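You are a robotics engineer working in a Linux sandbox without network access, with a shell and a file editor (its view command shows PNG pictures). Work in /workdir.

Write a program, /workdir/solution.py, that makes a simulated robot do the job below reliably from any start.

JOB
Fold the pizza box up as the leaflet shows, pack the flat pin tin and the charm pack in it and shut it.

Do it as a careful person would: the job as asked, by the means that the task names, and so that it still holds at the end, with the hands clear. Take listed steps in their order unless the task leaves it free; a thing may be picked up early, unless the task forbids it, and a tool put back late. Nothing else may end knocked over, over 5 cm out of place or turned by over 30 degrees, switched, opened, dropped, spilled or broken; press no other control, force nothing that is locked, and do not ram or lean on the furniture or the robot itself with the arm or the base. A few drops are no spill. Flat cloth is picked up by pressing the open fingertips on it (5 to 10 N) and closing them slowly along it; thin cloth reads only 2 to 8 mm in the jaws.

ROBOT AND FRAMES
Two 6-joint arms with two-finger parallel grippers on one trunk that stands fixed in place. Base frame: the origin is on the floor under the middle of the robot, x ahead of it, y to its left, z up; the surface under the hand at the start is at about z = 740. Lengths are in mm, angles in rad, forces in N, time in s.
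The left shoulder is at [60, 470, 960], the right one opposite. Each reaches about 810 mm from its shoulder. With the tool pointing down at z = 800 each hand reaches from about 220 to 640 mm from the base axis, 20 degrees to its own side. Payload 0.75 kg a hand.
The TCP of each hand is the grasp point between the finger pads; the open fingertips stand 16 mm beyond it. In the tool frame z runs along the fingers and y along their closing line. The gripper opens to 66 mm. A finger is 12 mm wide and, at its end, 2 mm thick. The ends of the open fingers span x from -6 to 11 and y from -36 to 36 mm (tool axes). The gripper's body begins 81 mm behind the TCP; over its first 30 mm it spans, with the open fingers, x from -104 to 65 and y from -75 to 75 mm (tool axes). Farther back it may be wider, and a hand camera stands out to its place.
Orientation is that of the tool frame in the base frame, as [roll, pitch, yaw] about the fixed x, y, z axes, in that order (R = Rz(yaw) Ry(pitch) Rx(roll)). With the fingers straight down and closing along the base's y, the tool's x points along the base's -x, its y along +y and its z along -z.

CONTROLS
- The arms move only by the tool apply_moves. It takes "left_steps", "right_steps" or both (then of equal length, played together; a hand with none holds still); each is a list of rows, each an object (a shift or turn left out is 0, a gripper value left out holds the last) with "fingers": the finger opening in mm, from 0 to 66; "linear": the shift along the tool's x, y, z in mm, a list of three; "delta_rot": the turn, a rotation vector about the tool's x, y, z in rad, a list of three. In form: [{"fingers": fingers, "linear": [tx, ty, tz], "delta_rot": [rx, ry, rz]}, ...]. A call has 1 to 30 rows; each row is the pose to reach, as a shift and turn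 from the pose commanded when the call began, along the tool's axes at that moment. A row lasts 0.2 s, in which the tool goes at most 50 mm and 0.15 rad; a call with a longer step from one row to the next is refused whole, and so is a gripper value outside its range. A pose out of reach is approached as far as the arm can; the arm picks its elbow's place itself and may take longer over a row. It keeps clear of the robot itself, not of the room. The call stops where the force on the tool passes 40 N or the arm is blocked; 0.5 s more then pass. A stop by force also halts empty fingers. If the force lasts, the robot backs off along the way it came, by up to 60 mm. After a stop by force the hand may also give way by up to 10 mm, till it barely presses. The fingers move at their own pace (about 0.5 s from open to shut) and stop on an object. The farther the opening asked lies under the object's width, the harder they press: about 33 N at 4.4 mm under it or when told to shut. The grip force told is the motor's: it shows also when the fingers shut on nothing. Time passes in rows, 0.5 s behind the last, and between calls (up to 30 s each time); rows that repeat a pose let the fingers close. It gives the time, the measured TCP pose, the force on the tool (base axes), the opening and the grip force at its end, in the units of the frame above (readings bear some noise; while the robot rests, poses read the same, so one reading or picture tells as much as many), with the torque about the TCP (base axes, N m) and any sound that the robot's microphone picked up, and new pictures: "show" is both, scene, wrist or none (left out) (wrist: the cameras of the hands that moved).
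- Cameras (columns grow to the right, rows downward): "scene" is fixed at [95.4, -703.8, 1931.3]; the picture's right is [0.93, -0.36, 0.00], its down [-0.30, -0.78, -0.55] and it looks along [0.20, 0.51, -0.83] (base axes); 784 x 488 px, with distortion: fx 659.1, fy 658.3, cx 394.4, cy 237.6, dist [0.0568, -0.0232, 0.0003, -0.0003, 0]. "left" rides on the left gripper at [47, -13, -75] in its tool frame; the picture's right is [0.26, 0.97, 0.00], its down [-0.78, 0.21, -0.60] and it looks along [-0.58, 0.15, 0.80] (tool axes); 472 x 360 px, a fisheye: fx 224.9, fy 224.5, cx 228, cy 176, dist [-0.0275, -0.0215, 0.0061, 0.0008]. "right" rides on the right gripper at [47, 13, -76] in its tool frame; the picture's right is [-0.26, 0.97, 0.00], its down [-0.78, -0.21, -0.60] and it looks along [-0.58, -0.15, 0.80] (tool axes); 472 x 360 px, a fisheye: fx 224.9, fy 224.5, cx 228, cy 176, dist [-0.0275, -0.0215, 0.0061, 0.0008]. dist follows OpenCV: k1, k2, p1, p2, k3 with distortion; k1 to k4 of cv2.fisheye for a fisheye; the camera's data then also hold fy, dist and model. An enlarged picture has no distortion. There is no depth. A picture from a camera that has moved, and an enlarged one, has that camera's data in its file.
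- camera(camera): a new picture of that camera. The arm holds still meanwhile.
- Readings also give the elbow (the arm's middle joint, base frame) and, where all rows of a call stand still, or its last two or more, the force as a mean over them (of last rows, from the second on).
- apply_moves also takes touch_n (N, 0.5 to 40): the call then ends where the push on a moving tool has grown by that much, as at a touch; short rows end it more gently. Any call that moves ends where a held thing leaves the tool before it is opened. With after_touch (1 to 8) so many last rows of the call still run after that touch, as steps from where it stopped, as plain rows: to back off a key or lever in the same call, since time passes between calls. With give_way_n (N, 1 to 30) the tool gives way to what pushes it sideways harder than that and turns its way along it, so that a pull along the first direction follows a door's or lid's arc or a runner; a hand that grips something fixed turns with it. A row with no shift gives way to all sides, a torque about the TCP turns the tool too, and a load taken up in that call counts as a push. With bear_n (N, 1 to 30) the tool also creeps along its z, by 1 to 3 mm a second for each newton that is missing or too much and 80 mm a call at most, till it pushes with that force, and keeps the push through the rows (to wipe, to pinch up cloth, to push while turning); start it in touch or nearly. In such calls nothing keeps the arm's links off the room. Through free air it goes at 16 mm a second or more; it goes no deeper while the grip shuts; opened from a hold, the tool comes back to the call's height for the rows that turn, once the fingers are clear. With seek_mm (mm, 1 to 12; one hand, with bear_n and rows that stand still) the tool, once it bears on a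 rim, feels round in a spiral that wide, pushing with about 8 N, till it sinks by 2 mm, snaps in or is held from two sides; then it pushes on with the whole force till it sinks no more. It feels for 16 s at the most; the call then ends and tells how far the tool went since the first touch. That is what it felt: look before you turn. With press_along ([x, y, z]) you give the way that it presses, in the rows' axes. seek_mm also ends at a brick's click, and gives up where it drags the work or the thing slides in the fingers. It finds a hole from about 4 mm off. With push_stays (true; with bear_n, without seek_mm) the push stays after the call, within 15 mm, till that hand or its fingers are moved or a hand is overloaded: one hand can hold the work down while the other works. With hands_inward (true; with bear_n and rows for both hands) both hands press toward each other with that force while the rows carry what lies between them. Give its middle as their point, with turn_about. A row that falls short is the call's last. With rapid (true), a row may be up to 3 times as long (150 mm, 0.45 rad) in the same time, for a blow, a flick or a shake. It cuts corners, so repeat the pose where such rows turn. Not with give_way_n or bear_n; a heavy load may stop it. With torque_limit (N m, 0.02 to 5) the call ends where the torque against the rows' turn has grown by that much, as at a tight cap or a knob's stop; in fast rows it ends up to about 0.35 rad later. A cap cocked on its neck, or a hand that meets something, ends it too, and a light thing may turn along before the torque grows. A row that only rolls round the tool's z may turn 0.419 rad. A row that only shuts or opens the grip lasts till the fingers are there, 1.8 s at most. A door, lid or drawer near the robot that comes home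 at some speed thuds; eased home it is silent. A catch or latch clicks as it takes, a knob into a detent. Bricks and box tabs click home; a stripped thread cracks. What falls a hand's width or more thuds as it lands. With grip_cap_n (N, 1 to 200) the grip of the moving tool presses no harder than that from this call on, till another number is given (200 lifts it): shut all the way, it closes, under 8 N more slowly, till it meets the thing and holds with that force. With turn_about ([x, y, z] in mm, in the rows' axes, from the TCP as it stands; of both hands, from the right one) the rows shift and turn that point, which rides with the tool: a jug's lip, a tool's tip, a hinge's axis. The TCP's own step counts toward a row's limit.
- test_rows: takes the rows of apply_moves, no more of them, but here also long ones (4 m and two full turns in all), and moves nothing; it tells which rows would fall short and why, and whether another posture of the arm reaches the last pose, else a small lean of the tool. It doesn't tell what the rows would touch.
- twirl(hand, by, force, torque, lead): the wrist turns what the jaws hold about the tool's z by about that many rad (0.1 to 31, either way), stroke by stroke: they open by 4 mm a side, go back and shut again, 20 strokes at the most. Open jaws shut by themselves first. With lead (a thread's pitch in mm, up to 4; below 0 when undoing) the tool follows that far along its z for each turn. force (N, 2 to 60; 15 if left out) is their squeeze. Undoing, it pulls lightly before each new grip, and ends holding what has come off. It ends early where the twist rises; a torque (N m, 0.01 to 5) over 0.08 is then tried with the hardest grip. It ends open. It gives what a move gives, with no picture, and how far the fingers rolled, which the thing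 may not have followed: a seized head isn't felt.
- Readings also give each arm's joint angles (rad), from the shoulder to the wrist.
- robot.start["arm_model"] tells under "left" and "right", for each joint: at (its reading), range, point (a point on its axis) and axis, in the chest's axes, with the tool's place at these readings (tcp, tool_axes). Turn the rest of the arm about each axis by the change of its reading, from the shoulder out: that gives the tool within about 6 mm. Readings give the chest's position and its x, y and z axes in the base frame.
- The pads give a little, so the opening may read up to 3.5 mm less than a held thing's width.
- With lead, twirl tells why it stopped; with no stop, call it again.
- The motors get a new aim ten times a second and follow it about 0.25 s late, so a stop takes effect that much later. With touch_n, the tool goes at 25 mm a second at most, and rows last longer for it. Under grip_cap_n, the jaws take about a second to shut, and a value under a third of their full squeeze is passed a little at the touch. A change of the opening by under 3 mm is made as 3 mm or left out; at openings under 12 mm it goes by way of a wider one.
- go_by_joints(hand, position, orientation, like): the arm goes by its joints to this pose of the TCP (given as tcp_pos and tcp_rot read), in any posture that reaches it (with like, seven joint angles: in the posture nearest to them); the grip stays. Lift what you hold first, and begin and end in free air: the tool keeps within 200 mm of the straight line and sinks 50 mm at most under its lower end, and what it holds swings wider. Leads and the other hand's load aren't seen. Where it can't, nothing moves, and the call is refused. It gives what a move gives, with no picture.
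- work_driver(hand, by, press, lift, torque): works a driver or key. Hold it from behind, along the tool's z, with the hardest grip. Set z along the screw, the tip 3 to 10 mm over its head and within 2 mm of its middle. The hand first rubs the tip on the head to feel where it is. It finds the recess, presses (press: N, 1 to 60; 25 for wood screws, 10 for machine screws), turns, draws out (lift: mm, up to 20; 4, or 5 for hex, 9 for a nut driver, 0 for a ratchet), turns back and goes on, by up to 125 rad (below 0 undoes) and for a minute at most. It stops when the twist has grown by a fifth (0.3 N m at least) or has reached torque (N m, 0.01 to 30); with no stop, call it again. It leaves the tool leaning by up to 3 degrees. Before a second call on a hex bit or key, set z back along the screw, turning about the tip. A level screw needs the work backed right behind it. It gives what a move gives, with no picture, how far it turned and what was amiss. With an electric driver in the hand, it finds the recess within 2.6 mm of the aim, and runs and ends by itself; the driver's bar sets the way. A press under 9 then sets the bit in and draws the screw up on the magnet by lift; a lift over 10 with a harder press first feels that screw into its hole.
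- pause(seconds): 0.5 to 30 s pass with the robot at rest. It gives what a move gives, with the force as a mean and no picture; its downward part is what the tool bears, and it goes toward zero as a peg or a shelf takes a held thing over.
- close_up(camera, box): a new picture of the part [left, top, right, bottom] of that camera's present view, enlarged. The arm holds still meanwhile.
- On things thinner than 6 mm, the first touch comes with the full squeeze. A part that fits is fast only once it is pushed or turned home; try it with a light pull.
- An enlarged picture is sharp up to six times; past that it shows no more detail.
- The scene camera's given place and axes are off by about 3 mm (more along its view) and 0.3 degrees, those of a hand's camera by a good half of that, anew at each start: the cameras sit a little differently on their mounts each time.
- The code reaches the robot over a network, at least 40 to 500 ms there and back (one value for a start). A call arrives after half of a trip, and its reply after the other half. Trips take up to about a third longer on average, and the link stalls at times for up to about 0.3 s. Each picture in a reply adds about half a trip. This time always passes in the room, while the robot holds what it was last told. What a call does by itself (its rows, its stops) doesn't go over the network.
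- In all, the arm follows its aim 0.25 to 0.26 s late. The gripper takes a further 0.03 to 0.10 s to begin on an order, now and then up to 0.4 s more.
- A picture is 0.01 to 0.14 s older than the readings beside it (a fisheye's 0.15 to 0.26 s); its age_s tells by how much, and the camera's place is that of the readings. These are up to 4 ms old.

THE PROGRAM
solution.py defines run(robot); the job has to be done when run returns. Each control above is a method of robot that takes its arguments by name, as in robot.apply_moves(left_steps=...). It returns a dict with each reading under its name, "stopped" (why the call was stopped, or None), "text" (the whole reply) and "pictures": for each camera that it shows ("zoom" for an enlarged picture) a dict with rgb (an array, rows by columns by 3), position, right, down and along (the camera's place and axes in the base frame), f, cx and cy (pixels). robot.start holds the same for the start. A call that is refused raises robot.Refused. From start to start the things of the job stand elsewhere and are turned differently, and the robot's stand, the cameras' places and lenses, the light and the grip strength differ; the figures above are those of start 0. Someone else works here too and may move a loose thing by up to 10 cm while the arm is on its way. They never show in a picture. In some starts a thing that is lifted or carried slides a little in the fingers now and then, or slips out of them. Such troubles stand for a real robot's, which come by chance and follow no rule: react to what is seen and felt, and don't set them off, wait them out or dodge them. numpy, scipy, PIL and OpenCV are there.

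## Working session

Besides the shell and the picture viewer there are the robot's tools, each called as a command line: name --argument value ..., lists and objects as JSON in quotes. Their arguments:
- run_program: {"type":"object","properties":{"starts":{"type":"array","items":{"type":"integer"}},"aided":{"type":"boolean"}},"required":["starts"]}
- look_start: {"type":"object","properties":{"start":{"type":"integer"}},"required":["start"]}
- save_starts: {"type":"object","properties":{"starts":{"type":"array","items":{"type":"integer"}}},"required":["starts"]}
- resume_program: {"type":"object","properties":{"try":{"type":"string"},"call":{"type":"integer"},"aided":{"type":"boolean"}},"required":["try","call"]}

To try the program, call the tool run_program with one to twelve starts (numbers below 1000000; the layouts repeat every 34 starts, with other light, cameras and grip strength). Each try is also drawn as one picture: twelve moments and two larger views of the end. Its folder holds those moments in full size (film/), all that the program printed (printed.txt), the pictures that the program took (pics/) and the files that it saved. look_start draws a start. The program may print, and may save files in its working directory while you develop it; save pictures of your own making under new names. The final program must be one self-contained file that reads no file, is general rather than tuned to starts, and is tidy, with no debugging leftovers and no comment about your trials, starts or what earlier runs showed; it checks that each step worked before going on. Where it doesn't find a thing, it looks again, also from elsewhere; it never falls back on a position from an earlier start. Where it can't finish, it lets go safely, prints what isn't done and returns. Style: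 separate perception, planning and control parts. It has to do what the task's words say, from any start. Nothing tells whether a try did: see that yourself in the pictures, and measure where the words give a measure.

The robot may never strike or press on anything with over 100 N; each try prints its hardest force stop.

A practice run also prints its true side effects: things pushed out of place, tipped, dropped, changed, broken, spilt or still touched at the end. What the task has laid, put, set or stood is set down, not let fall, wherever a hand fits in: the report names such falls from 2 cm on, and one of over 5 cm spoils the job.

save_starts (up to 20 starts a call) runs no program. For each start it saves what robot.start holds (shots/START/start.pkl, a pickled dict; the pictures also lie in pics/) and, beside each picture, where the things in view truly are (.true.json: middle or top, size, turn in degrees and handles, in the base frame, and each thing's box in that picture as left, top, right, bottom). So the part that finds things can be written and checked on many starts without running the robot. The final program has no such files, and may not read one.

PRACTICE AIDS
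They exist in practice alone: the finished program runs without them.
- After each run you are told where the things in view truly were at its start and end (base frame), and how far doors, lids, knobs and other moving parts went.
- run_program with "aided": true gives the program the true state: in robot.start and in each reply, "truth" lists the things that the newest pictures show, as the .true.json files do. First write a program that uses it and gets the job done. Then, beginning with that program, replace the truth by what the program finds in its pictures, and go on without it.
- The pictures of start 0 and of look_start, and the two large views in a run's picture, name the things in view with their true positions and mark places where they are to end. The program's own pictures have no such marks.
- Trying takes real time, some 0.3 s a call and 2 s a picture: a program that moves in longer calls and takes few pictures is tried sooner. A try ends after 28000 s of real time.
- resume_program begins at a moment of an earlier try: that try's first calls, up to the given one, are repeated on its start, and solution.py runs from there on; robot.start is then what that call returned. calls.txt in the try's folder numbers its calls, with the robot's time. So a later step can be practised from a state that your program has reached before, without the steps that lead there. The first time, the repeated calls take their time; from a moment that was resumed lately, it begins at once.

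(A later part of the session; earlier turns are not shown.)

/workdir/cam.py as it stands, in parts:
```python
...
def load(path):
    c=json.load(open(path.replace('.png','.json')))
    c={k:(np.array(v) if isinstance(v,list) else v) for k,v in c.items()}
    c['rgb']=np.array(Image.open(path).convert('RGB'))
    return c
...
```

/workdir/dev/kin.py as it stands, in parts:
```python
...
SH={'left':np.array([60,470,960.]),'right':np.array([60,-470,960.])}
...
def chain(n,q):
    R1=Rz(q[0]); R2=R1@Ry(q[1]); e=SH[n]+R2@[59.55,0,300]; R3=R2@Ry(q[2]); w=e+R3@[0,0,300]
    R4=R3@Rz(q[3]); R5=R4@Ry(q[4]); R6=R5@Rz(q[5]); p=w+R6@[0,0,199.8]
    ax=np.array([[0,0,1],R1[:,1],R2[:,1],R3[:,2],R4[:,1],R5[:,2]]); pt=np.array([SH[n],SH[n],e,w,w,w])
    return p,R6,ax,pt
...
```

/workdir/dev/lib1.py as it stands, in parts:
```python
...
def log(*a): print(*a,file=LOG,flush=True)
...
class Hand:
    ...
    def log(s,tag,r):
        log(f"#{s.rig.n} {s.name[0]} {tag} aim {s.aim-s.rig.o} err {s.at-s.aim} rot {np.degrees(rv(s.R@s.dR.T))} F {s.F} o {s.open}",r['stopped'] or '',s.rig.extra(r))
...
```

```bash
cd /workdir && cat > dev/see0.py <<'EOF'
import numpy as np, cv2, pickle
from scipy.spatial.transform import Rotation as Rot
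from scipy.ndimage import gaussian_filter1d
def ex(v): return Rot.from_rotvec(v).as_matrix()
def lens(c,d):
    x,y,z=d[...,0],d[...,1],d[...,2]; m=c.get('model'); k=c.get('dist')
    if m=='fisheye':
        r=np.hypot(x,y); th=np.arctan2(r,z); t2=th*th
        s=th*(1+t2*(k[0]+t2*(k[1]+t2*(k[2]+t2*k[3]))))/np.maximum(r,1e-9); u,v=x*s,y*s
    else:
        z=np.maximum(z,1); u,v=x/z,y/z
        if m=='radial':
            r2=np.minimum(u*u+v*v,1); s=1+r2*(k[0]+r2*(k[1]+r2*k[4]))
            u,v=u*s+2*k[2]*u*v+k[3]*(r2+2*u*u), v*s+k[2]*(r2+2*v*v)+2*k[3]*u*v
    return np.stack([c['cx']+c['f']*u,c['cy']+c.get('fy',c['f'])*v],-1)
def axes(c): return np.c_[c['right'],c['down'],c['along']]
# half outline pieces (x>0), outward normal to the right of the direction of travel
EDGES=[[(0,200.1),(32,200.1)],[(34,202.7),(66,202.7)],[(68,200.1),(86.3,200.1),(88.3,156)],
 [(97,153.7),(129.3,153.7),(138.9,133.6),(139,96)],[(141,92),(141,-92)],[(139,-96),(138.9,-130.7),(128,-149.8),(104,-149.8)],
 [(100,-156.8),(108.5,-164.2),(119,-180.7),(128,-198.8),(128,-307),(89,-321.9)],[(81,-331),(70.4,-369.2),(0,-369.2)]]
LINES=[('crease',(91.5,90),(91.5,-90),4),('crease',(0,-96.5),(88,-96.5),4),('crease',(0,-146),(85,-146),4),('crease',(87.3,-156),(87.3,-320),4),('crease',(0,-328.7),(78,-328.7),4),
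 ('crease',(0,149),(85,149),8),('slit',(94.2,100),(94.2,143),1.6),('slit',(93.5,-100),(93.5,-143),3),('slot',(34,90.35),(67.5,90.35),4.3)]
def samples(step=5):
    A=[];B=[];T=[];K=[];ID=[];n=0
    for m in (1,-1):
        for e in EDGES:
            for a,b in zip(e,e[1:]):
                a,b=np.array(a,float),np.array(b,float); l=np.linalg.norm(b-a); t=(b-a)/l; k=max(1,round(l/step))
                for i in range(k):
                    p=a+(b-a)*(i+.5)/k
                    A.append([m*p[0],p[1],3]);B.append([m*p[0],p[1],0]);T.append([-m*t[1],t[0],0,m*t[0],t[1],0]);K.append('edge');ID.append(n)
                n+=1
        for kind,a,b,w in LINES:
            a,b=np.array(a,float),np.array(b,float); l=np.linalg.norm(b-a); t=(b-a)/l; k=max(1,round(l/step)); nn=np.array([-t[1],t[0]])
            for i in range(k):
                p=a+(b-a)*(i+.5)/k; p0,p1=p-nn*w/2,p+nn*w/2
                A.append([m*p0[0],p0[1],3]);B.append([m*p1[0],p1[1],3]);T.append([-m*t[1],t[0],0,m*t[0],t[1],0]);K.append(kind);ID.append(n)
            n+=1
    T=np.array(T); return np.array(A),np.array(B),T[:,:3],T[:,3:],np.array(K),np.array(ID)
A,B,N,T,K,ID=samples()
class View:
    def __init__(s,c):
        s.c=c; rgb=c['rgb'].astype(np.float32); s.f=np.log(rgb+10)@np.float32([.25,.35,.4])
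        sm=cv2.GaussianBlur(rgb,(0,0),1); dark=(sm[...,0]<70).astype(np.uint8)
        dark=cv2.morphologyEx(dark,cv2.MORPH_OPEN,np.ones((5,5),np.uint8))
        s.ok=(1-cv2.dilate(dark,np.ones((9,9),np.uint8))).astype(np.float32)
    def get(s,im,uv): return cv2.remap(im,uv[...,0].astype(np.float32),uv[...,1].astype(np.float32),cv2.INTER_LINEAR,borderValue=0)
def profiles(v,P,R,o,span,ds=.5):
    pr=lambda X:lens(v.c,(X+o-P)@R)
    a=pr(A); t=pr(A+T)-a; sc=np.linalg.norm(t,axis=1); t/=sc[:,None]; n=t[:,::-1]*[1,-1]; n*=np.sign(((pr(A+N)-a)*n).sum(1))[:,None]
    w=np.maximum(((pr(B)-a)*n).sum(1),0); d=np.arange(-span,span+ds/2,ds)
    I=0; ok=1
    for k in (-2,-1,0,1,2):
        uv=(a+t*(k*sc)[:,None])[:,None]+n[:,None]*d[None,:,None]; I=I+v.get(v.f,uv)/5; ok=ok*v.get(v.ok,uv)
    ok=ok*(((A+o-P)@R[:,2]>20)&(sc>.25))[:,None]
    return a,n,w,sc,d,I,ok
def score(v,P,R,o,span):
    a,n,w,sc,d,I,ok=profiles(v,P,R,o,span+8)
    g=gaussian_filter1d(I,1.6,axis=1,order=1)*2; g=g-gaussian_filter1d(g,8,axis=1)
    sh=lambda x,w:v.get(x.astype(np.float32),np.stack(np.broadcast_arrays(np.arange(len(d))[None]+2*w[:,None],np.arange(len(x))[:,None]),-1))
    e=(K=='edge'); ww=np.where(e&(w==0),0,np.maximum(w,2)); ww=np.minimum(ww,8); off=(w-ww)/2
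    g0,g1=sh(g,off),sh(g,off+ww); sat=lambda x:np.tanh(x/.04)
    S=np.where((ww>0)[:,None],(sat(g1)-sat(g0))*.7,sat(g0))
    S=S*sh(ok,off)*sh(ok,off+ww)*np.minimum(sc,1.)[:,None]
    return a,n,d[16:-16],S[:,16:-16]
def moved(P,R,c0,th):
    Q=ex(th[3:]); return c0+Q@(P-c0)+th[:3],Q@R
def fit(v,P,R,o,c0,sig,spans=(30,10,4),rng=np.random.default_rng(0)):
    for span in spans:
        a,n,d,S=score(v,P,R,o,span); use=np.abs(S).max(1)>0
        J=[]
        for j in range(6):
            th=np.zeros(6); th[j]=sig[j]*.01; P1,R1=moved(P,R,c0,th); J.append(((lens(v.c,(A+o-P1)@R1)-a)*n).sum(1)*100)
        J=np.array(J).T[use]; S=S[use]; rows=np.arange(len(S))[None]
        if len(S)<20: return P,R,0,None
        mu=np.zeros(6); C=np.linalg.inv(np.eye(6)+J.T@J/len(J)/(span*.35)**2*3); first=True
        for it in range(10):
            X=rng.multivariate_normal(mu,C,4000 if first else 600); X[0]=mu; first=False
            spread=np.sqrt(np.mean(np.einsum('ij,jk,ik->i',J,C,J)))
            Sb=gaussian_filter1d(np.maximum(S,0)**1.5,max(.5,min(spread*.5,4)),axis=1); Sb[:,0]=Sb[:,-1]=0
            idx=np.clip(np.rint((X@J.T+span)*2),0,len(d)-1).astype(int); tot=Sb[rows,idx].sum(1)-.1*(X*X).sum(1)
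            b=np.argsort(-tot)[:25]; mu=X[b].mean(0) if it else X[b[0]]; C=.75*np.cov((X[b]-mu).T,bias=True)+.25*np.outer(X[b].mean(0)-mu,X[b].mean(0)-mu)+.2*C
        P,R=moved(P,R,c0,mu*sig)
    for it in range(6):
        a,n,d,S=score(v,P,R,o,3); k=S[:,1:-1].argmax(1)+1; r=np.arange(len(S)); s0,s1,s2=S[r,k-1],S[r,k],S[r,k+1]
        good=(s1>=s0)&(s1>=s2)&(s1>.08); dd=d[k]+.5*np.clip((s2-s0)/(2*np.maximum(2*s1-s0-s2,1e-6)),-1,1)
        J=[]
        for j in range(6):
            th=np.zeros(6); th[j]=sig[j]*.01; P1,R1=moved(P,R,c0,th); J.append(((lens(v.c,(A+o-P1)@R1)-a)*n).sum(1)*100)
        J=np.array(J).T; W=good*s1/(1+(dd/.8)**2)
        H=J.T@(J*W[:,None])+np.eye(6)*.3; P,R=moved(P,R,c0,np.linalg.solve(H,J.T@(W*dd))*sig)
    vis=np.abs(S).max(1)>0
    return P,R,(good&(abs(dd)<1)).sum()/max(vis.sum(),1),dict(H=H/np.outer(sig,sig),dd=dd,W=W,good=good,n=vis.sum(),a=a,nn=n)
def overlay(v,P,R,o,k=2):
    im=cv2.resize(v.c['rgb'],None,fx=k,fy=k,interpolation=cv2.INTER_CUBIC)
    for u in lens(v.c,(np.where((K=='edge')[:,None],A,(A+B)/2)+o-P)@R)[((A+o-P)@R[:,2]>20)]:
        cv2.circle(im,(int(((u[0]+.5)*k-.5)*16),int(((u[1]+.5)*k-.5)*16)),12,(0,0,255),-1,cv2.LINE_AA,4)
    return im
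EOF
cat > dev/t1.py <<'EOF'
import sys,time; sys.path.insert(0,'dev')
from see0 import *
from PIL import Image
np.set_printoptions(precision=1,suppress=True,linewidth=160)
D=pickle.load(open(f'runs/015_start{sys.argv[1]}/data.pkl','rb')); ims=[]
sig=np.array([7,7,7,.05,.05,.05])
for i,d in enumerate(D):
    t=time.time(); v=View(d['pic']); P0,R0=np.array(v.c['position']),axes(v.c); c0=d['p']
    P,R,q,info=fit(v,P0,R0,d['o'],c0,sig)
    Q=R@R0.T; dp=P+Q@(c0-P0)-c0
    d['fit']=(P,R,q,info); d['err']=(dp,Rot.from_matrix(Q).as_rotvec())
    print(i,d['hand'][0],round(q,2),info and info['n'],dp,np.degrees(d['err'][1]),np.degrees(d['R'].T@d['err'][1]),round(time.time()-t,1))
    if i%9==0: ims.append(overlay(v,P,R,d['o'],1.4))
pickle.dump(D,open(f'dev/fit{sys.argv[1]}.pkl','wb'))
Image.fromarray(np.vstack([np.hstack(ims[:3]),np.hstack(ims[3:6])])).save('m0.png')
EOF
python3 dev/t1.py 22
```

```text
0 r 0.71 254 [-2.4  4.6  2.8] [ 1.  -1.5  4.9] [ 0.7 -1.5 -4.9] 0.2
1 r 0.76 520 [-3.2  4.9  2.4] [ 0.4 -2.1  4.8] [ 0.1 -1.9 -4.9] 0.2
2 r 0.77 384 [-4.   4.5  3.4] [ 1.2 -2.1  4.5] [-0.  -1.9 -4.8] 0.3
3 r 0.28 485 [-11.7  23.7   0.1] [-6.  -3.  -4.2] [6.6 1.2 4.1] 0.2
4 r 0.72 281 [-1.4  5.   3.4] [-0.5 -1.6  4.9] [-1.8 -0.4 -4.8] 0.2
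5 r 0.7 397 [-6.2  3.3 -0.4] [ 0.5 -2.7  5.2] [ 0.9 -2.7 -5.2] 0.2
6 r 0.61 299 [-1.1  1.5  3.2] [ 0.3 -1.9  4.9] [ 1.6 -0.4 -5. ] 0.2
7 r 0.61 302 [-1.9  2.7  2.8] [ 0.2 -3.6  4.2] [ 1.5  1.2 -5.2] 0.2
8 r 0.66 466 [-2.9  3.7  0.6] [ 0.4 -4.   4.3] [-0.5 -2.4 -5.4] 0.2
9 r 0.67 255 [-3.9  0.4  3. ] [ 0.2 -2.3  4.9] [ 1.9 -1.1 -5. ] 0.1
10 r 0.59 343 [-1.9  2.9  2.6] [ 0.6 -1.5  4.8] [ 1.9  0.4 -4.7] 0.2
11 r 0.67 442 [-3.6  2.3  2.4] [ 0.4 -2.   5.1] [-1.5 -1.7 -5. ] 0.2
12 r 0.73 451 [-1.9  0.6  1.3] [ 0.9 -2.2  5.3] [-1.9 -1.  -5.4] 0.2
13 r 0.65 362 [-3.9  0.8 16.7] [0.5 1.  5.2] [-1.5  0.  -5.1] 0.2
14 r 0.69 355 [-3.   1.1  1.4] [ 0.7 -2.7  5.4] [ 1.9 -0.8 -5.7] 0.2
15 r 0.77 291 [-5.3  5.9  3.9] [-0.5 -1.3  4.8] [-1.1 -1.3 -4.7] 0.2
16 r 0.83 126 [-3.6  5.9 11.5] [-2.4  0.5  4. ] [-0.3  0.7 -4.6] 0.1
17 r 0.73 393 [-3.3  3.1  3.5] [ 0.1 -3.8  3.5] [ 1.3 -1.6 -4.7] 0.2
18 r 0.76 465 [-5.2  3.9  0.7] [ 0.4 -2.6  4.8] [ 2.  -1.6 -4.9] 0.2
19 r 0.72 530 [-2.9  3.7  1.6] [ 0.7 -2.2  5. ] [-0.3 -2.  -5.1] 0.2
20 r 0.8 496 [-3.5  4.5  4.6] [-0.7 -3.   4.2] [ 0.4 -1.5 -4.9] 0.2
21 r 0.7 336 [-3.5  4.5  1.8] [ 0.7 -2.2  4.8] [ 0.2 -2.3 -4.7] 0.2
22 r 0.73 454 [-3.3  2.3  2.8] [ 0.4 -3.1  4.6] [ 0.1 -1.9 -5.2] 0.2
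23 r 0.77 298 [-0.7  2.4  3.5] [-0.6 -3.4  4.2] [ 1.4  0.6 -5.2] 0.2
24 r 0.74 355 [-7.6  3.6  0.3] [-1.1 -1.7  5.3] [ 1.3 -2.  -5.2] 0.2
25 r 0.82 530 [-2.6  4.1  2.1] [ 0.6 -1.4  4.9] [-0.3 -1.7 -4.9] 0.2
26 l 0.64 415 [-3.6 10.   9. ] [-3.1  2.9  8. ] [-1.3 -3.5 -8.3] 0.2
27 l 0.82 449 [-2.2  7.7  9.3] [-2.6  5.3  8.1] [ 1.5 -3.  -9.4] 0.2
28 l 0.65 387 [-12.4   3.2   2.5] [-2.3  0.9  9.2] [ 2.1 -1.5 -9.1] 0.2
29 l 0.71 312 [-4.9  8.9  0.4] [-4.8  2.1  9.9] [  0.6  -0.2 -11.1] 0.2
30 l 0.69 497 [-6.2  3.1  8.3] [-1.5  2.6  8.4] [ 2.3  2.6 -8.2] 0.3
31 l 0.22 582 [-19.6   2.6   7. ] [-2.1  2.8 -2. ] [2.8 2.9 0.5] 0.2
32 l 0.9 411 [-5.1  8.4  5.6] [-2.6  4.3  8.2] [ 1.3 -2.8 -9.1] 0.2
33 l 0.34 510 [-0.5 19.  17.7] [-6.4  7.   5.2] [ 6.8  3.4 -7.7] 0.2
34 l 0.88 494 [-4.  10.   2.4] [-3.4  4.3  8.6] [ 2.6 -0.9 -9.9] 0.2
35 l 0.84 429 [-4.7  6.9  6. ] [-2.2  3.2  8.5] [ 2.2 -2.7 -8.7] 0.2
36 l 0.35 301 [-11.6   3.5   3.6] [-0.5 -2.9 10.1] [-4.5  5.5 -7.8] 0.2
37 l 0.24 221 [-18.7  16.6  14.6] [ 4.5 -2.1 14.1] [-2.5 12.5 -7.6] 0.2
38 l 0.86 476 [ 0.8 16.2 -0.1] [-5.   4.7  9. ] [  1.2   0.8 -11.3] 0.2
39 l 0.82 465 [-0.9 10.1  8.5] [-3.2  5.8  8.5] [  1.4  -2.5 -10.4] 0.2
40 l 0.79 208 [-2.8  4.9  3.1] [-4.   2.7  9.2] [ -1.6   1.6 -10.1] 0.1
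41 l 0.84 252 [-5.   9.8  7. ] [-4.4  3.2  8.6] [ 2.1 -1.8 -9.7] 0.2
42 l 0.79 437 [-4.4  4.1  6.2] [-2.5  3.5  9.3] [ 2.   2.  -9.8] 0.3
43 l 0.74 369 [-6.   6.4  6. ] [-2.5  2.4  9.2] [ 3.3 -1.2 -9.2] 0.2
44 l 0.18 519 [-21.4  -6.5   7.6] [ 9.9 -5.9 -3.7] [-4.8 10.3  4.2] 0.2
45 l 0.66 363 [-2.5 10.9  1.8] [-4.8  3.6  9.3] [  1.6   0.3 -11. ] 0.2
46 l 0.78 496 [-4.   5.7  7.1] [-1.8  4.1  8.4] [ 2.8  1.6 -9. ] 0.3
47 l 0.79 485 [-3.4 10.   7.9] [-3.5  3.8  8.2] [ 1.  -3.7 -8.9] 0.3
48 l 0.74 472 [-2.1  7.5  9.6] [-2.4  5.1  7.7] [ 2.8 -2.1 -8.9] 0.2
49 l 0.68 499 [-3.4  5.7  7.1] [-3.   4.6  9. ] [  1.6  -2.5 -10.1] 0.2
50 l 0.31 283 [ 9.3 -6.5 -1. ] [3.3 8.5 7.9] [ 6.9  7.2 -6.7] 0.2
51 l 0.83 418 [-0.1  9.1  8.7] [-2.7  5.1  8.4] [ 0.2 -3.8 -9.5] 0.2
```

View /workdir/m0.png

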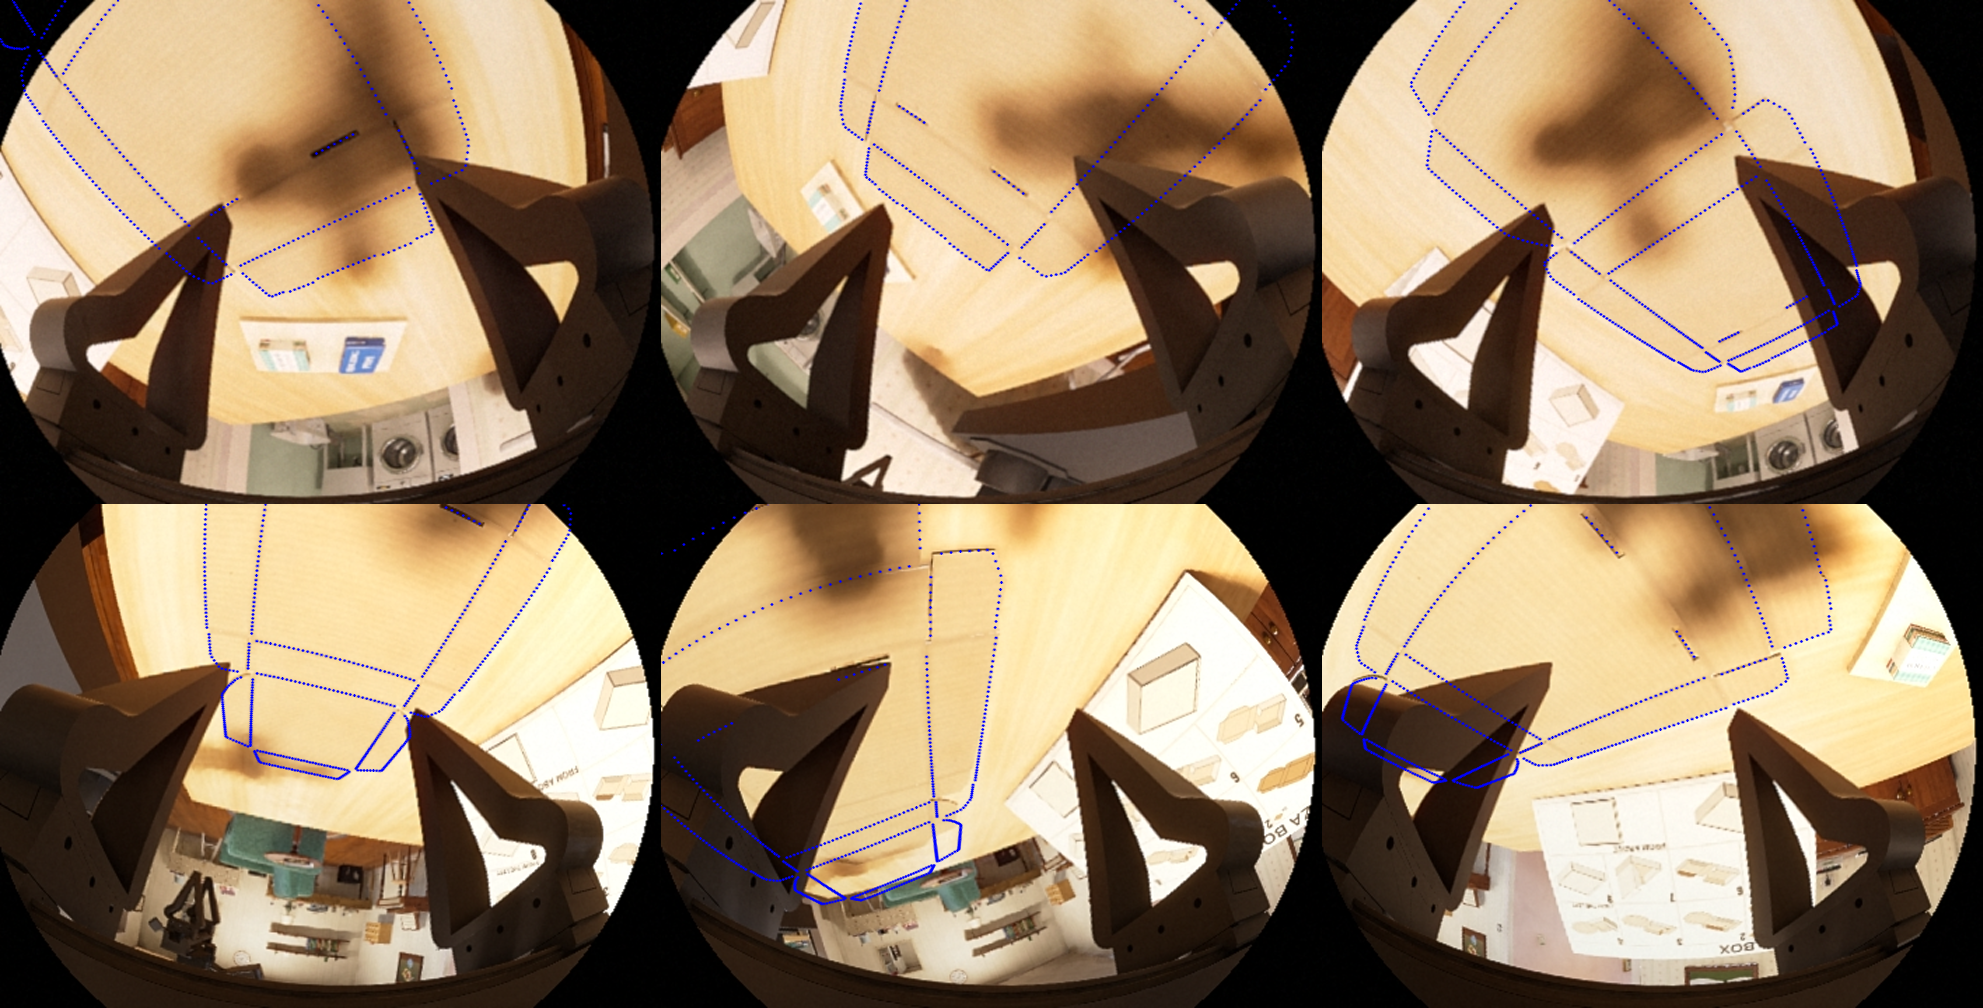

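```bash
cd /workdir && cat > dev/t2.py <<'EOF'
import sys,time; sys.path.insert(0,'dev')
from see0 import *
from kin import *
np.set_printoptions(precision=1,suppress=True,linewidth=160)
for st in (22,0,5):
    D=pickle.load(open(f'runs/015_start{st}/data.pkl','rb'))
    for hand in ('right','left'):
        DD=[d for d in D if d['hand']==hand]; m=np.zeros(3); mp=np.zeros(3)
        for ps,sig in enumerate((np.array([7,7,7,.05,.05,.09]),np.array([4,4,4,.03,.03,.03]))):
            for d in DD:
                v=View(d['pic']); P0,R0=np.array(v.c['position']),axes(v.c); c0=d['p']
                P1,R1=moved(P0,R0,c0,np.r_[mp,d['R']@m])
                P,R,q,info=fit(v,P1,R1,d['o'],c0,sig,spans=(30,10,4) if ps==0 else (18,8,4))
                Q=R@R0.T; dp=P+Q@(c0-P0)-c0
                d['fit']=(P,R,q,info); d['err']=(dp,Rot.from_matrix(Q).as_rotvec())
            G=[d for d in DD if d['fit'][2]>.55]; m=np.median([d['R'].T@d['err'][1] for d in G],0); mp=np.median([d['err'][0] for d in G],0)
            print(st,hand,len(G),mp,np.degrees(m),np.round([d['fit'][2]*100 for d in DD]))
    pickle.dump(D,open(f'dev/fit{st}.pkl','wb'))
EOF
python3 dev/t2.py
cat > dev/t3.py <<'EOF'
import sys,time; sys.path.insert(0,'dev')
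from see0 import *
from kin import *
np.set_printoptions(precision=2,suppress=True,linewidth=180)
def design(d,terms):
    n=d['hand']; p,R,ax,pt=chain(n,d['q']); J=np.vstack([np.cross(ax,p-pt).T,ax.T])
    g=np.einsum('ij,ij->i',np.cross(p-R@[-10,0,110]-pt,[0,0,-1]),ax)/1000
    cols=[]
    if 'off' in terms: cols.append(J)
    if 'g' in terms: cols.append((J*g)[:,1:])
    if 'sg' in terms: cols.append((J*np.tanh(g/.01))[:,3:])
    if 'sgn' in terms: cols.append(J*d['sgn'])
    if 'q' in terms: cols.append(J*d['q'])
    if 'cam' in terms: cols.append(np.block([[R,np.zeros((3,2))],[np.zeros((3,3)),R[:,:2]]]))
    if 'base' in terms: cols.append(np.block([[np.eye(3),np.cross(np.eye(3),p-SH[n]).T[:,:2]],[np.zeros((3,3)),np.eye(3)[:,:2]]]))
    return np.hstack(cols)
for st in (22,0,5):
    D=pickle.load(open(f'dev/fit{st}.pkl','rb'))
    for hand in ('right','left'):
        G=[d for d in D if d['hand']==hand and d['fit'][2]>.58 and d['fit'][3]['n']>240]
        for terms in (['off'],['off','g'],['off','g','cam'],['off','g','cam','sgn'],['off','g','cam','sg'],['off','g','cam','q'],['off','g','cam','base']):
            M=[design(d,terms) for d in G]; y=[np.r_[d['err'][0],d['err'][1]] for d in G]
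            fl=np.diag([.5,.5,.5,.002,.002,.002])**2
            Lw=[np.linalg.cholesky(np.linalg.inv(np.linalg.inv(d['fit'][3]['H'])*2+fl)).T for d in G]; w=np.ones(len(G))
            for it in range(5):
                x=np.linalg.lstsq(np.vstack([a*l@m for a,l,m in zip(w,Lw,M)]),np.concatenate([a*l@v for a,l,v in zip(w,Lw,y)]),rcond=None)[0]
                r=np.array([v-m@x for m,v in zip(M,y)]); e=np.array([np.linalg.norm(l@v) for l,v in zip(Lw,r)]); w=1/np.sqrt(1+(e/np.median(e)/1.5)**4)
            print(st,hand,len(G),terms,'chi',round(np.median(e),1),np.median(abs(r[:,:3]),0)*1.48,np.degrees(np.median(abs(r[:,3:]),0))*1.48, '\n      ',np.degrees(x[:6]),np.degrees(x[6:11]),x[11:14],np.degrees(x[14:]) if len(terms)>3 else '') if len(terms)>=3 else print(st,hand,terms,round(np.median(e),1),np.median(abs(r[:,:3]),0)*1.48,np.degrees(np.median(abs(r[:,3:]),0))*1.48)
EOF
python3 dev/t3.py
```

```text
22 right 25 [-3.3  3.6  2.6] [ 0.4 -1.6 -5. ] [71. 76. 77. 29. 72. 70. 61. 61. 66. 67. 57. 66. 72. 73. 69. 77. 83. 74. 76. 72. 80. 71. 74. 77. 74. 82.]
22 right 26 [-3.2  3.6  2.4] [ 0.6 -1.6 -4.9] [72. 76. 77. 76. 71. 70. 61. 62. 66. 67. 60. 66. 72. 73. 69. 77. 82. 74. 76. 72. 80. 71. 74. 77. 74. 82.]
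22 left 21 [-3.7  7.7  7. ] [ 2.  -2.1 -9.4] [63. 82. 65. 26. 74. 20. 90. 32. 88. 84. 34. 55. 85. 82. 79. 84. 79. 74. 79. 46. 79. 79. 75. 68. 85. 83.]
22 left 26 [-3.6  8.   6.6] [ 1.8 -1.3 -9.8] [63. 82. 65. 71. 74. 78. 90. 69. 87. 84. 77. 83. 85. 82. 79. 84. 79. 74. 79. 67. 79. 79. 75. 69. 85. 83.]
0 right 25 [-2.9  3.   2. ] [ 0.2 -0.8  0.7] [74. 82. 75. 38. 76. 74. 64. 63. 63. 71. 65. 68. 72. 74. 77. 69. 86. 76. 80. 74. 79. 65. 73. 74. 75. 81.]
0 right 26 [-2.9  3.   2. ] [ 0.2 -0.8  0.8] [73. 82. 74. 77. 76. 73. 64. 63. 63. 70. 65. 68. 71. 74. 77. 69. 86. 76. 80. 74. 79. 65. 73. 74. 75. 81.]
0 left 24 [ 4.2 11.7  2.7] [ 3.4  0.9 -4.2] [62. 83. 71. 72. 67. 71. 91. 50. 85. 87. 36. 76. 93. 82. 70. 79. 72. 73. 79. 69. 75. 78. 79. 68. 82. 81.]
0 left 24 [ 4.3 11.7  2.6] [ 3.8  1.5 -4.3] [37. 83. 71. 72. 68. 71. 91. 68. 85. 87. 73. 76. 93. 82. 39. 79. 72. 73. 79. 62. 75. 78. 79. 68. 82. 81.]
5 right 26 [ 1.4 -0.2 -0.2] [ 1.4  0.6 -2.3] [77. 76. 76. 78. 81. 59. 78. 63. 65. 74. 67. 83. 77. 73. 75. 77. 80. 68. 78. 75. 83. 68. 77. 79. 78. 84.]
5 right 26 [ 1.4 -0.2 -0.2] [ 1.4  0.6 -2.3] [77. 76. 76. 78. 81. 59. 78. 62. 64. 74. 67. 83. 77. 72. 75. 78. 80. 67. 77. 75. 83. 67. 77. 79. 78. 84.]
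5 left 25 [-3.4 -6.1  0.5] [-2.7 -1.5  1.7] [69. 75. 84. 75. 79. 42. 76. 87. 74. 82. 73. 81. 70. 75. 73. 85. 71. 69. 72. 66. 71. 70. 74. 68. 63. 74.]
5 left 26 [-3.2 -5.9 -0.1] [-2.6 -1.6  1.7] [70. 75. 84. 75. 79. 74. 76. 87. 74. 82. 73. 76. 70. 75. 73. 85. 70. 69. 71. 66. 71. 69. 74. 68. 64. 74.]
22 right ['off'] 3.1 [1.4  1.89 1.3 ] [0.17 0.45 0.19]
22 right ['off', 'g'] 2.6 [1.41 1.67 0.94] [0.18 0.41 0.2 ]
22 right 25 ['off', 'g', 'cam'] chi 2.2 [1.16 1.04 0.93] [0.23 0.28 0.17] 
       [ 0.51 -1.89  1.57 -0.5  -1.83 -4.23] [  1.52  -1.13   5.24   2.3  -44.57] [0.79 1.67 1.48] 
22 right 25 ['off', 'g', 'cam', 'sgn'] chi 2.1 [1.   1.23 0.95] [0.22 0.28 0.15] 
       [ 0.54 -1.85  1.55 -0.54 -1.83 -4.19] [  1.45  -1.08   4.99   1.77 -42.4 ] [ 0. -0. -0.] [-0.02 -0.    0.01 46.51 94.54 85.75  0.09 -0.03]
22 right 25 ['off', 'g', 'cam', 'sg'] chi 2.0 [1.19 1.03 0.92] [0.21 0.29 0.16] 
       [ 0.51 -1.95  1.65 -0.5  -1.78 -4.22] [   1.62   -1.51   10.9     1.29 -669.34] [-0.    0.    0.11] [46.45 99.95 98.15  0.12 -0.02]
22 right 25 ['off', 'g', 'cam', 'q'] chi 2.1 [1.13 0.97 1.  ] [0.24 0.38 0.16] 
       [ 0.51 -2.06  2.26 -0.48 -1.32 -4.25] [  1.83  -2.42 -14.71  -0.62 -76.78] [-0. -0. -0.] [ -1.49  -0.34  -0.1   21.58  88.94 125.73   0.15  -0.14]
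22 right 25 ['off', 'g', 'cam', 'base'] chi 1.7 [0.94 1.17 0.88] [0.19 0.28 0.17] 
       [ 0.15 -0.81  0.72 -0.41 -1.89 -4.57] [  0.39   0.27   5.74   4.25 -35.66] [0.93 0.9  2.72] [  -0.01   -0.1  -258.     89.46  188.9    -0.17   -0.19]
22 left ['off'] 4.1 [2.07 2.86 1.78] [0.32 0.64 0.15]
22 left ['off', 'g'] 3.2 [1.94 2.3  1.56] [0.3  0.56 0.14]
22 left 24 ['off', 'g', 'cam'] chi 2.1 [1.38 1.26 1.21] [0.17 0.38 0.12] 
       [ 1.43 -1.34  0.14 -3.71  0.66 -6.76] [ 0.9   1.9   0.19 -6.07 33.77] [ 2.67 -2.45 -3.39] 
22 left 24 ['off', 'g', 'cam', 'sgn'] chi 2.1 [1.29 1.05 1.08] [0.18 0.37 0.11] 
       [ 1.41 -1.4   0.59 -3.67  0.65 -6.79] [ 1.02  0.39  0.35 -5.09 35.26] [ 0. -0.  0.] [   0.04    0.05    0.01  156.07 -138.61 -197.77   -0.17   -0.46]
22 left 24 ['off', 'g', 'cam', 'sg'] chi 2.1 [1.3  1.21 1.21] [0.15 0.35 0.12] 
       [ 1.43 -1.37  0.31 -3.7   0.65 -6.77] [  0.94   1.35   1.73  -7.65 144.12] [-0.    0.   -0.02] [ 151.15 -144.18 -192.23   -0.19   -0.45]
22 left 24 ['off', 'g', 'cam', 'q'] chi 1.9 [1.7  1.44 0.99] [0.14 0.39 0.16] 
       [ 1.71  0.61  1.35 -3.73  0.36 -6.78] [-4.38  1.65  0.    6.07 41.1 ] [ 0.01  0.01 -0.01] [  -0.07   -0.01    0.09  129.21 -135.34  -83.74   -0.23   -0.38]
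22 left 24 ['off', 'g', 'cam', 'base'] chi 1.6 [1.35 1.41 0.77] [0.1  0.29 0.09] 
       [ 1.13 -0.63 -0.21 -3.74  1.04 -7.06] [ 0.29 -0.13 -4.79 -5.31 15.8 ] [ 1.4  -1.84 -6.69] [  -0.1    -0.22   10.96  270.51 -386.27   -0.07   -0.14]
0 right ['off'] 3.3 [1.47 2.35 0.95] [0.21 0.41 0.24]
0 right ['off', 'g'] 3.2 [1.56 2.31 0.77] [0.24 0.53 0.27]
0 right 25 ['off', 'g', 'cam'] chi 2.3 [1.27 1.37 0.98] [0.2  0.42 0.16] 
       [ 0.21 -1.06  0.45 -0.01 -0.68  0.95] [ 1.    0.1   1.9   3.1  -4.33] [0.56 2.37 0.63] 
0 right 25 ['off', 'g', 'cam', 'sgn'] chi 2.0 [1.12 0.93 0.87] [0.22 0.37 0.18] 
       [ 0.23 -1.09  0.37 -0.05 -0.68  1.  ] [0.97 0.54 0.79 2.06 0.35] [ 0. -0. -0.] [ -0.05  -0.03   0.02  24.81 138.15  49.65   0.07  -0.03]
0 right 25 ['off', 'g', 'cam', 'sg'] chi 2.1 [1.24 1.42 1.  ] [0.2  0.43 0.17] 
       [ 0.2  -1.14  0.49 -0.   -0.64  0.96] [   1.11   -0.12    5.75    1.32 -958.66] [-0.    0.    0.17] [ 34.53 138.9   51.3    0.1   -0.02]
0 right 25 ['off', 'g', 'cam', 'q'] chi 1.9 [0.87 1.07 0.98] [0.17 0.4  0.21] 
       [ 0.41 -0.18 -0.01 -0.01 -0.32  0.96] [ -1.59   2.12 -12.84  -1.05 -32.75] [-0.    0.01 -0.  ] [ -1.12  -0.27  -0.07  20.37 144.48  47.8    0.12  -0.11]
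0 right 25 ['off', 'g', 'cam', 'base'] chi 1.7 [1.22 1.09 0.6 ] [0.2  0.3  0.15] 
       [-0.01 -0.26  0.2   0.13 -0.5   0.74] [ 0.56 -0.19  0.39  0.13  6.73] [ 0.53  1.94 -1.38] [  -0.06   -0.09 -151.84   90.82 -136.73    0.05   -0.56]
0 left ['off'] 4.7 [2.87 3.45 1.29] [0.25 0.63 0.33]
0 left ['off', 'g'] 4.2 [2.72 3.27 1.07] [0.29 0.65 0.26]
0 left 24 ['off', 'g', 'cam'] chi 3.2 [1.41 2.59 0.92] [0.29 0.37 0.16] 
       [ 2.02  1.17 -1.99 -3.77  3.32 -0.67] [-2.04  4.9  -1.63 -5.24 74.2 ] [-0.83  3.7  -1.55] 
0 left 24 ['off', 'g', 'cam', 'sgn'] chi 3.2 [1.57 2.57 0.79] [0.28 0.37 0.15] 
       [ 2.01  1.12 -1.64 -3.69  3.32 -0.68] [-1.98  3.82 -3.13 -5.61 83.79] [-0. -0. -0.] [  0.08   0.    -0.03 -46.48 208.47 -80.17   0.33  -0.24]
0 left 24 ['off', 'g', 'cam', 'sg'] chi 3.2 [1.33 2.45 0.88] [0.31 0.35 0.16] 
       [ 2.03  1.1  -1.65 -3.75  3.29 -0.67] [ -1.93   3.84   4.89 -12.55 337.95] [-0.    0.   -0.05] [-53.12 204.65 -85.22   0.32  -0.22]
0 left 24 ['off', 'g', 'cam', 'q'] chi 2.6 [1.49 2.49 0.58] [0.24 0.35 0.14] 
       [ 1.87  3.76 -5.51 -3.87  2.   -0.59] [-9.49 13.39  1.72  7.53 56.16] [-0.    0.04  0.01] [  0.09   1.13  -0.04 -24.14 212.66 -75.85   0.24  -0.18]
0 left 24 ['off', 'g', 'cam', 'base'] chi 1.7 [1.06 1.22 1.  ] [0.17 0.33 0.12] 
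       [ 0.93 -1.08  0.92 -3.82  3.5  -1.7 ] [ 0.65 -2.15 -0.74 -4.45 22.02] [-0.92  1.9  -4.64] [   0.06   -0.06  754.96  238.31 -432.7    -0.21    0.04]
5 right ['off'] 3.8 [1.33 2.57 1.18] [0.19 0.31 0.2 ]
5 right ['off', 'g'] 3.7 [1.61 2.82 0.83] [0.26 0.33 0.28]
5 right 22 ['off', 'g', 'cam'] chi 2.5 [1.38 2.04 0.59] [0.23 0.25 0.16] 
       [ 0.31  1.29 -1.4  -1.85  1.86 -0.83] [ -1.07   0.46  -0.35   2.32 -17.33] [-1.08  2.28 -0.41] 
5 right 22 ['off', 'g', 'cam', 'sgn'] chi 2.4 [1.45 1.85 0.47] [0.21 0.23 0.17] 
       [ 0.31  1.27 -1.37 -1.83  1.86 -0.85] [ -1.04   0.33  -0.72   2.03 -13.02] [ 0. -0. -0.] [ -0.04   0.01  -0.04 -64.12 133.17 -20.16   0.12  -0.1 ]
5 right 22 ['off', 'g', 'cam', 'sg'] chi 2.5 [1.47 1.96 0.71] [0.25 0.24 0.16] 
       [ 0.33  1.3  -1.59 -1.86  1.85 -0.8 ] [-1.12  1.21 -5.55 -4.22  1.77] [ 0.  0. -0.] [-62.11 128.67 -26.     0.09  -0.09]
5 right 22 ['off', 'g', 'cam', 'q'] chi 2.0 [0.93 1.79 0.77] [0.18 0.28 0.16] 
       [ 0.66  0.69 -1.69 -1.84  1.51 -0.8 ] [  0.55  -0.67   4.12   6.95 -74.71] [-0.01 -0.    0.  ] [ -0.02   0.47  -0.13 -56.02 133.77  -6.95   0.11  -0.08]
5 right 22 ['off', 'g', 'cam', 'base'] chi 1.7 [0.71 1.15 0.53] [0.15 0.2  0.17] 
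       [ 0.58 -1.09  0.63 -1.71  1.53 -0.6 ] [  0.83  -0.76   3.41   2.64 -29.05] [-0.65  2.27  1.58] [  0.04  -0.17 407.7  189.7   37.91  -0.39   0.08]
5 left ['off'] 2.9 [1.9  1.84 1.46] [0.22 0.61 0.19]
5 left ['off', 'g'] 3.0 [1.99 1.67 1.78] [0.18 0.66 0.19]
5 left 25 ['off', 'g', 'cam'] chi 2.7 [1.51 1.65 1.6 ] [0.19 0.55 0.15] 
       [-1.21 -2.68  3.84  2.24 -3.06 -0.24] [ 3.23 -6.68  1.84  5.04 11.08] [-0.19  0.01 -0.23] 
5 left 25 ['off', 'g', 'cam', 'sgn'] chi 2.7 [1.46 1.81 1.58] [0.19 0.58 0.14] 
       [-1.21 -2.5   3.75  2.26 -3.09 -0.26] [ 2.95 -6.37  0.62  4.61 15.03] [-0. -0. -0.] [ -0.06  -0.03  -0.02 -19.33   0.17 -25.52  -0.31  -0.09]
5 left 25 ['off', 'g', 'cam', 'sg'] chi 2.7 [1.51 1.65 1.68] [0.12 0.56 0.17] 
       [-1.2  -2.75  4.09  2.23 -3.03 -0.24] [   3.34   -7.53    4.6     9.18 -363.39] [-0.   -0.    0.07] [ -9.44   4.12 -11.5   -0.32  -0.08]
5 left 25 ['off', 'g', 'cam', 'q'] chi 2.2 [1.26 1.54 1.32] [0.18 0.54 0.17] 
       [-0.63 -0.12  1.04  2.27 -3.31 -0.26] [-3.78  3.7   6.39  4.63 11.22] [0.01 0.02 0.  ] [  0.31   0.13   0.05 -29.34  -1.96 104.81  -0.33  -0.01]
5 left 25 ['off', 'g', 'cam', 'base'] chi 1.4 [0.57 1.08 0.71] [0.07 0.22 0.15] 
       [-0.74  0.37  0.69  1.96 -2.79  0.22] [-0.05 -2.26 -3.64  0.73 32.09] [-1.25  0.37 -2.73] [  -0.17   -0.06 -459.21   85.67  -46.66    0.36   -0.43]
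```

```bash
cd /workdir && cat > dev/t4.py <<'EOF'
import sys,time; sys.path.insert(0,'dev')
from see0 import *
from kin import *
import matplotlib
EOF
python3 dev/t4.py; cat > dev/t4.py <<'EOF'
import sys,time; sys.path.insert(0,'dev')
from see0 import *
from kin import *
from PIL import Image
np.set_printoptions(precision=2,suppress=True,linewidth=180)
# mosaic of the blank's top face from all fitted pictures (high-passed)
s=2.6; xs=np.arange(-155,155,1/s); ys=np.arange(215,-385,-1/s); XX,YY=np.meshgrid(xs,ys); Pw=np.stack([XX,YY,0*XX+3],-1)
acc=np.zeros(XX.shape); wt=np.zeros(XX.shape)+1e-9
for st in (22,0,5):
    for d in pickle.load(open(f'dev/fit{st}.pkl','rb')):
        P,R,q,info=d['fit']
        if q<.6 or info['n']<240: continue
        v=View(d['pic']); D=Pw+d['o']-P; uv=lens(v.c,D@R); r=np.linalg.norm(D,axis=-1)
        f=v.get(v.f,uv); ok=v.get(v.ok,uv)*((D@R)[...,2]>10)
        lo=cv2.GaussianBlur(f*ok,(0,0),16)/np.maximum(cv2.GaussianBlur(ok,(0,0),16),1e-3)
        w=ok*(-D[...,2]/r)**6/r**4
        acc+=w*np.clip(f-lo,-.3,.3); wt+=w
im=np.clip(128+acc/wt*900,0,255).astype(np.uint8); im=cv2.cvtColor(im,cv2.COLOR_GRAY2RGB)
for p in np.where((K=='edge')[:,None],A,(A+B)/2): cv2.circle(im,(int((p[0]+155)*s*16),int((215-p[1])*s*16)),12,(255,0,0),-1,cv2.LINE_AA,4)
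Image.fromarray(np.ascontiguousarray(np.rot90(im))).save('m0.png')
EOF
python3 dev/t4.py
```

```text
Traceback (most recent call last):
  File "/workdir/dev/t4.py", line 4, in <module>
    import matplotlib
ModuleNotFoundError: No module named 'matplotlib'
```

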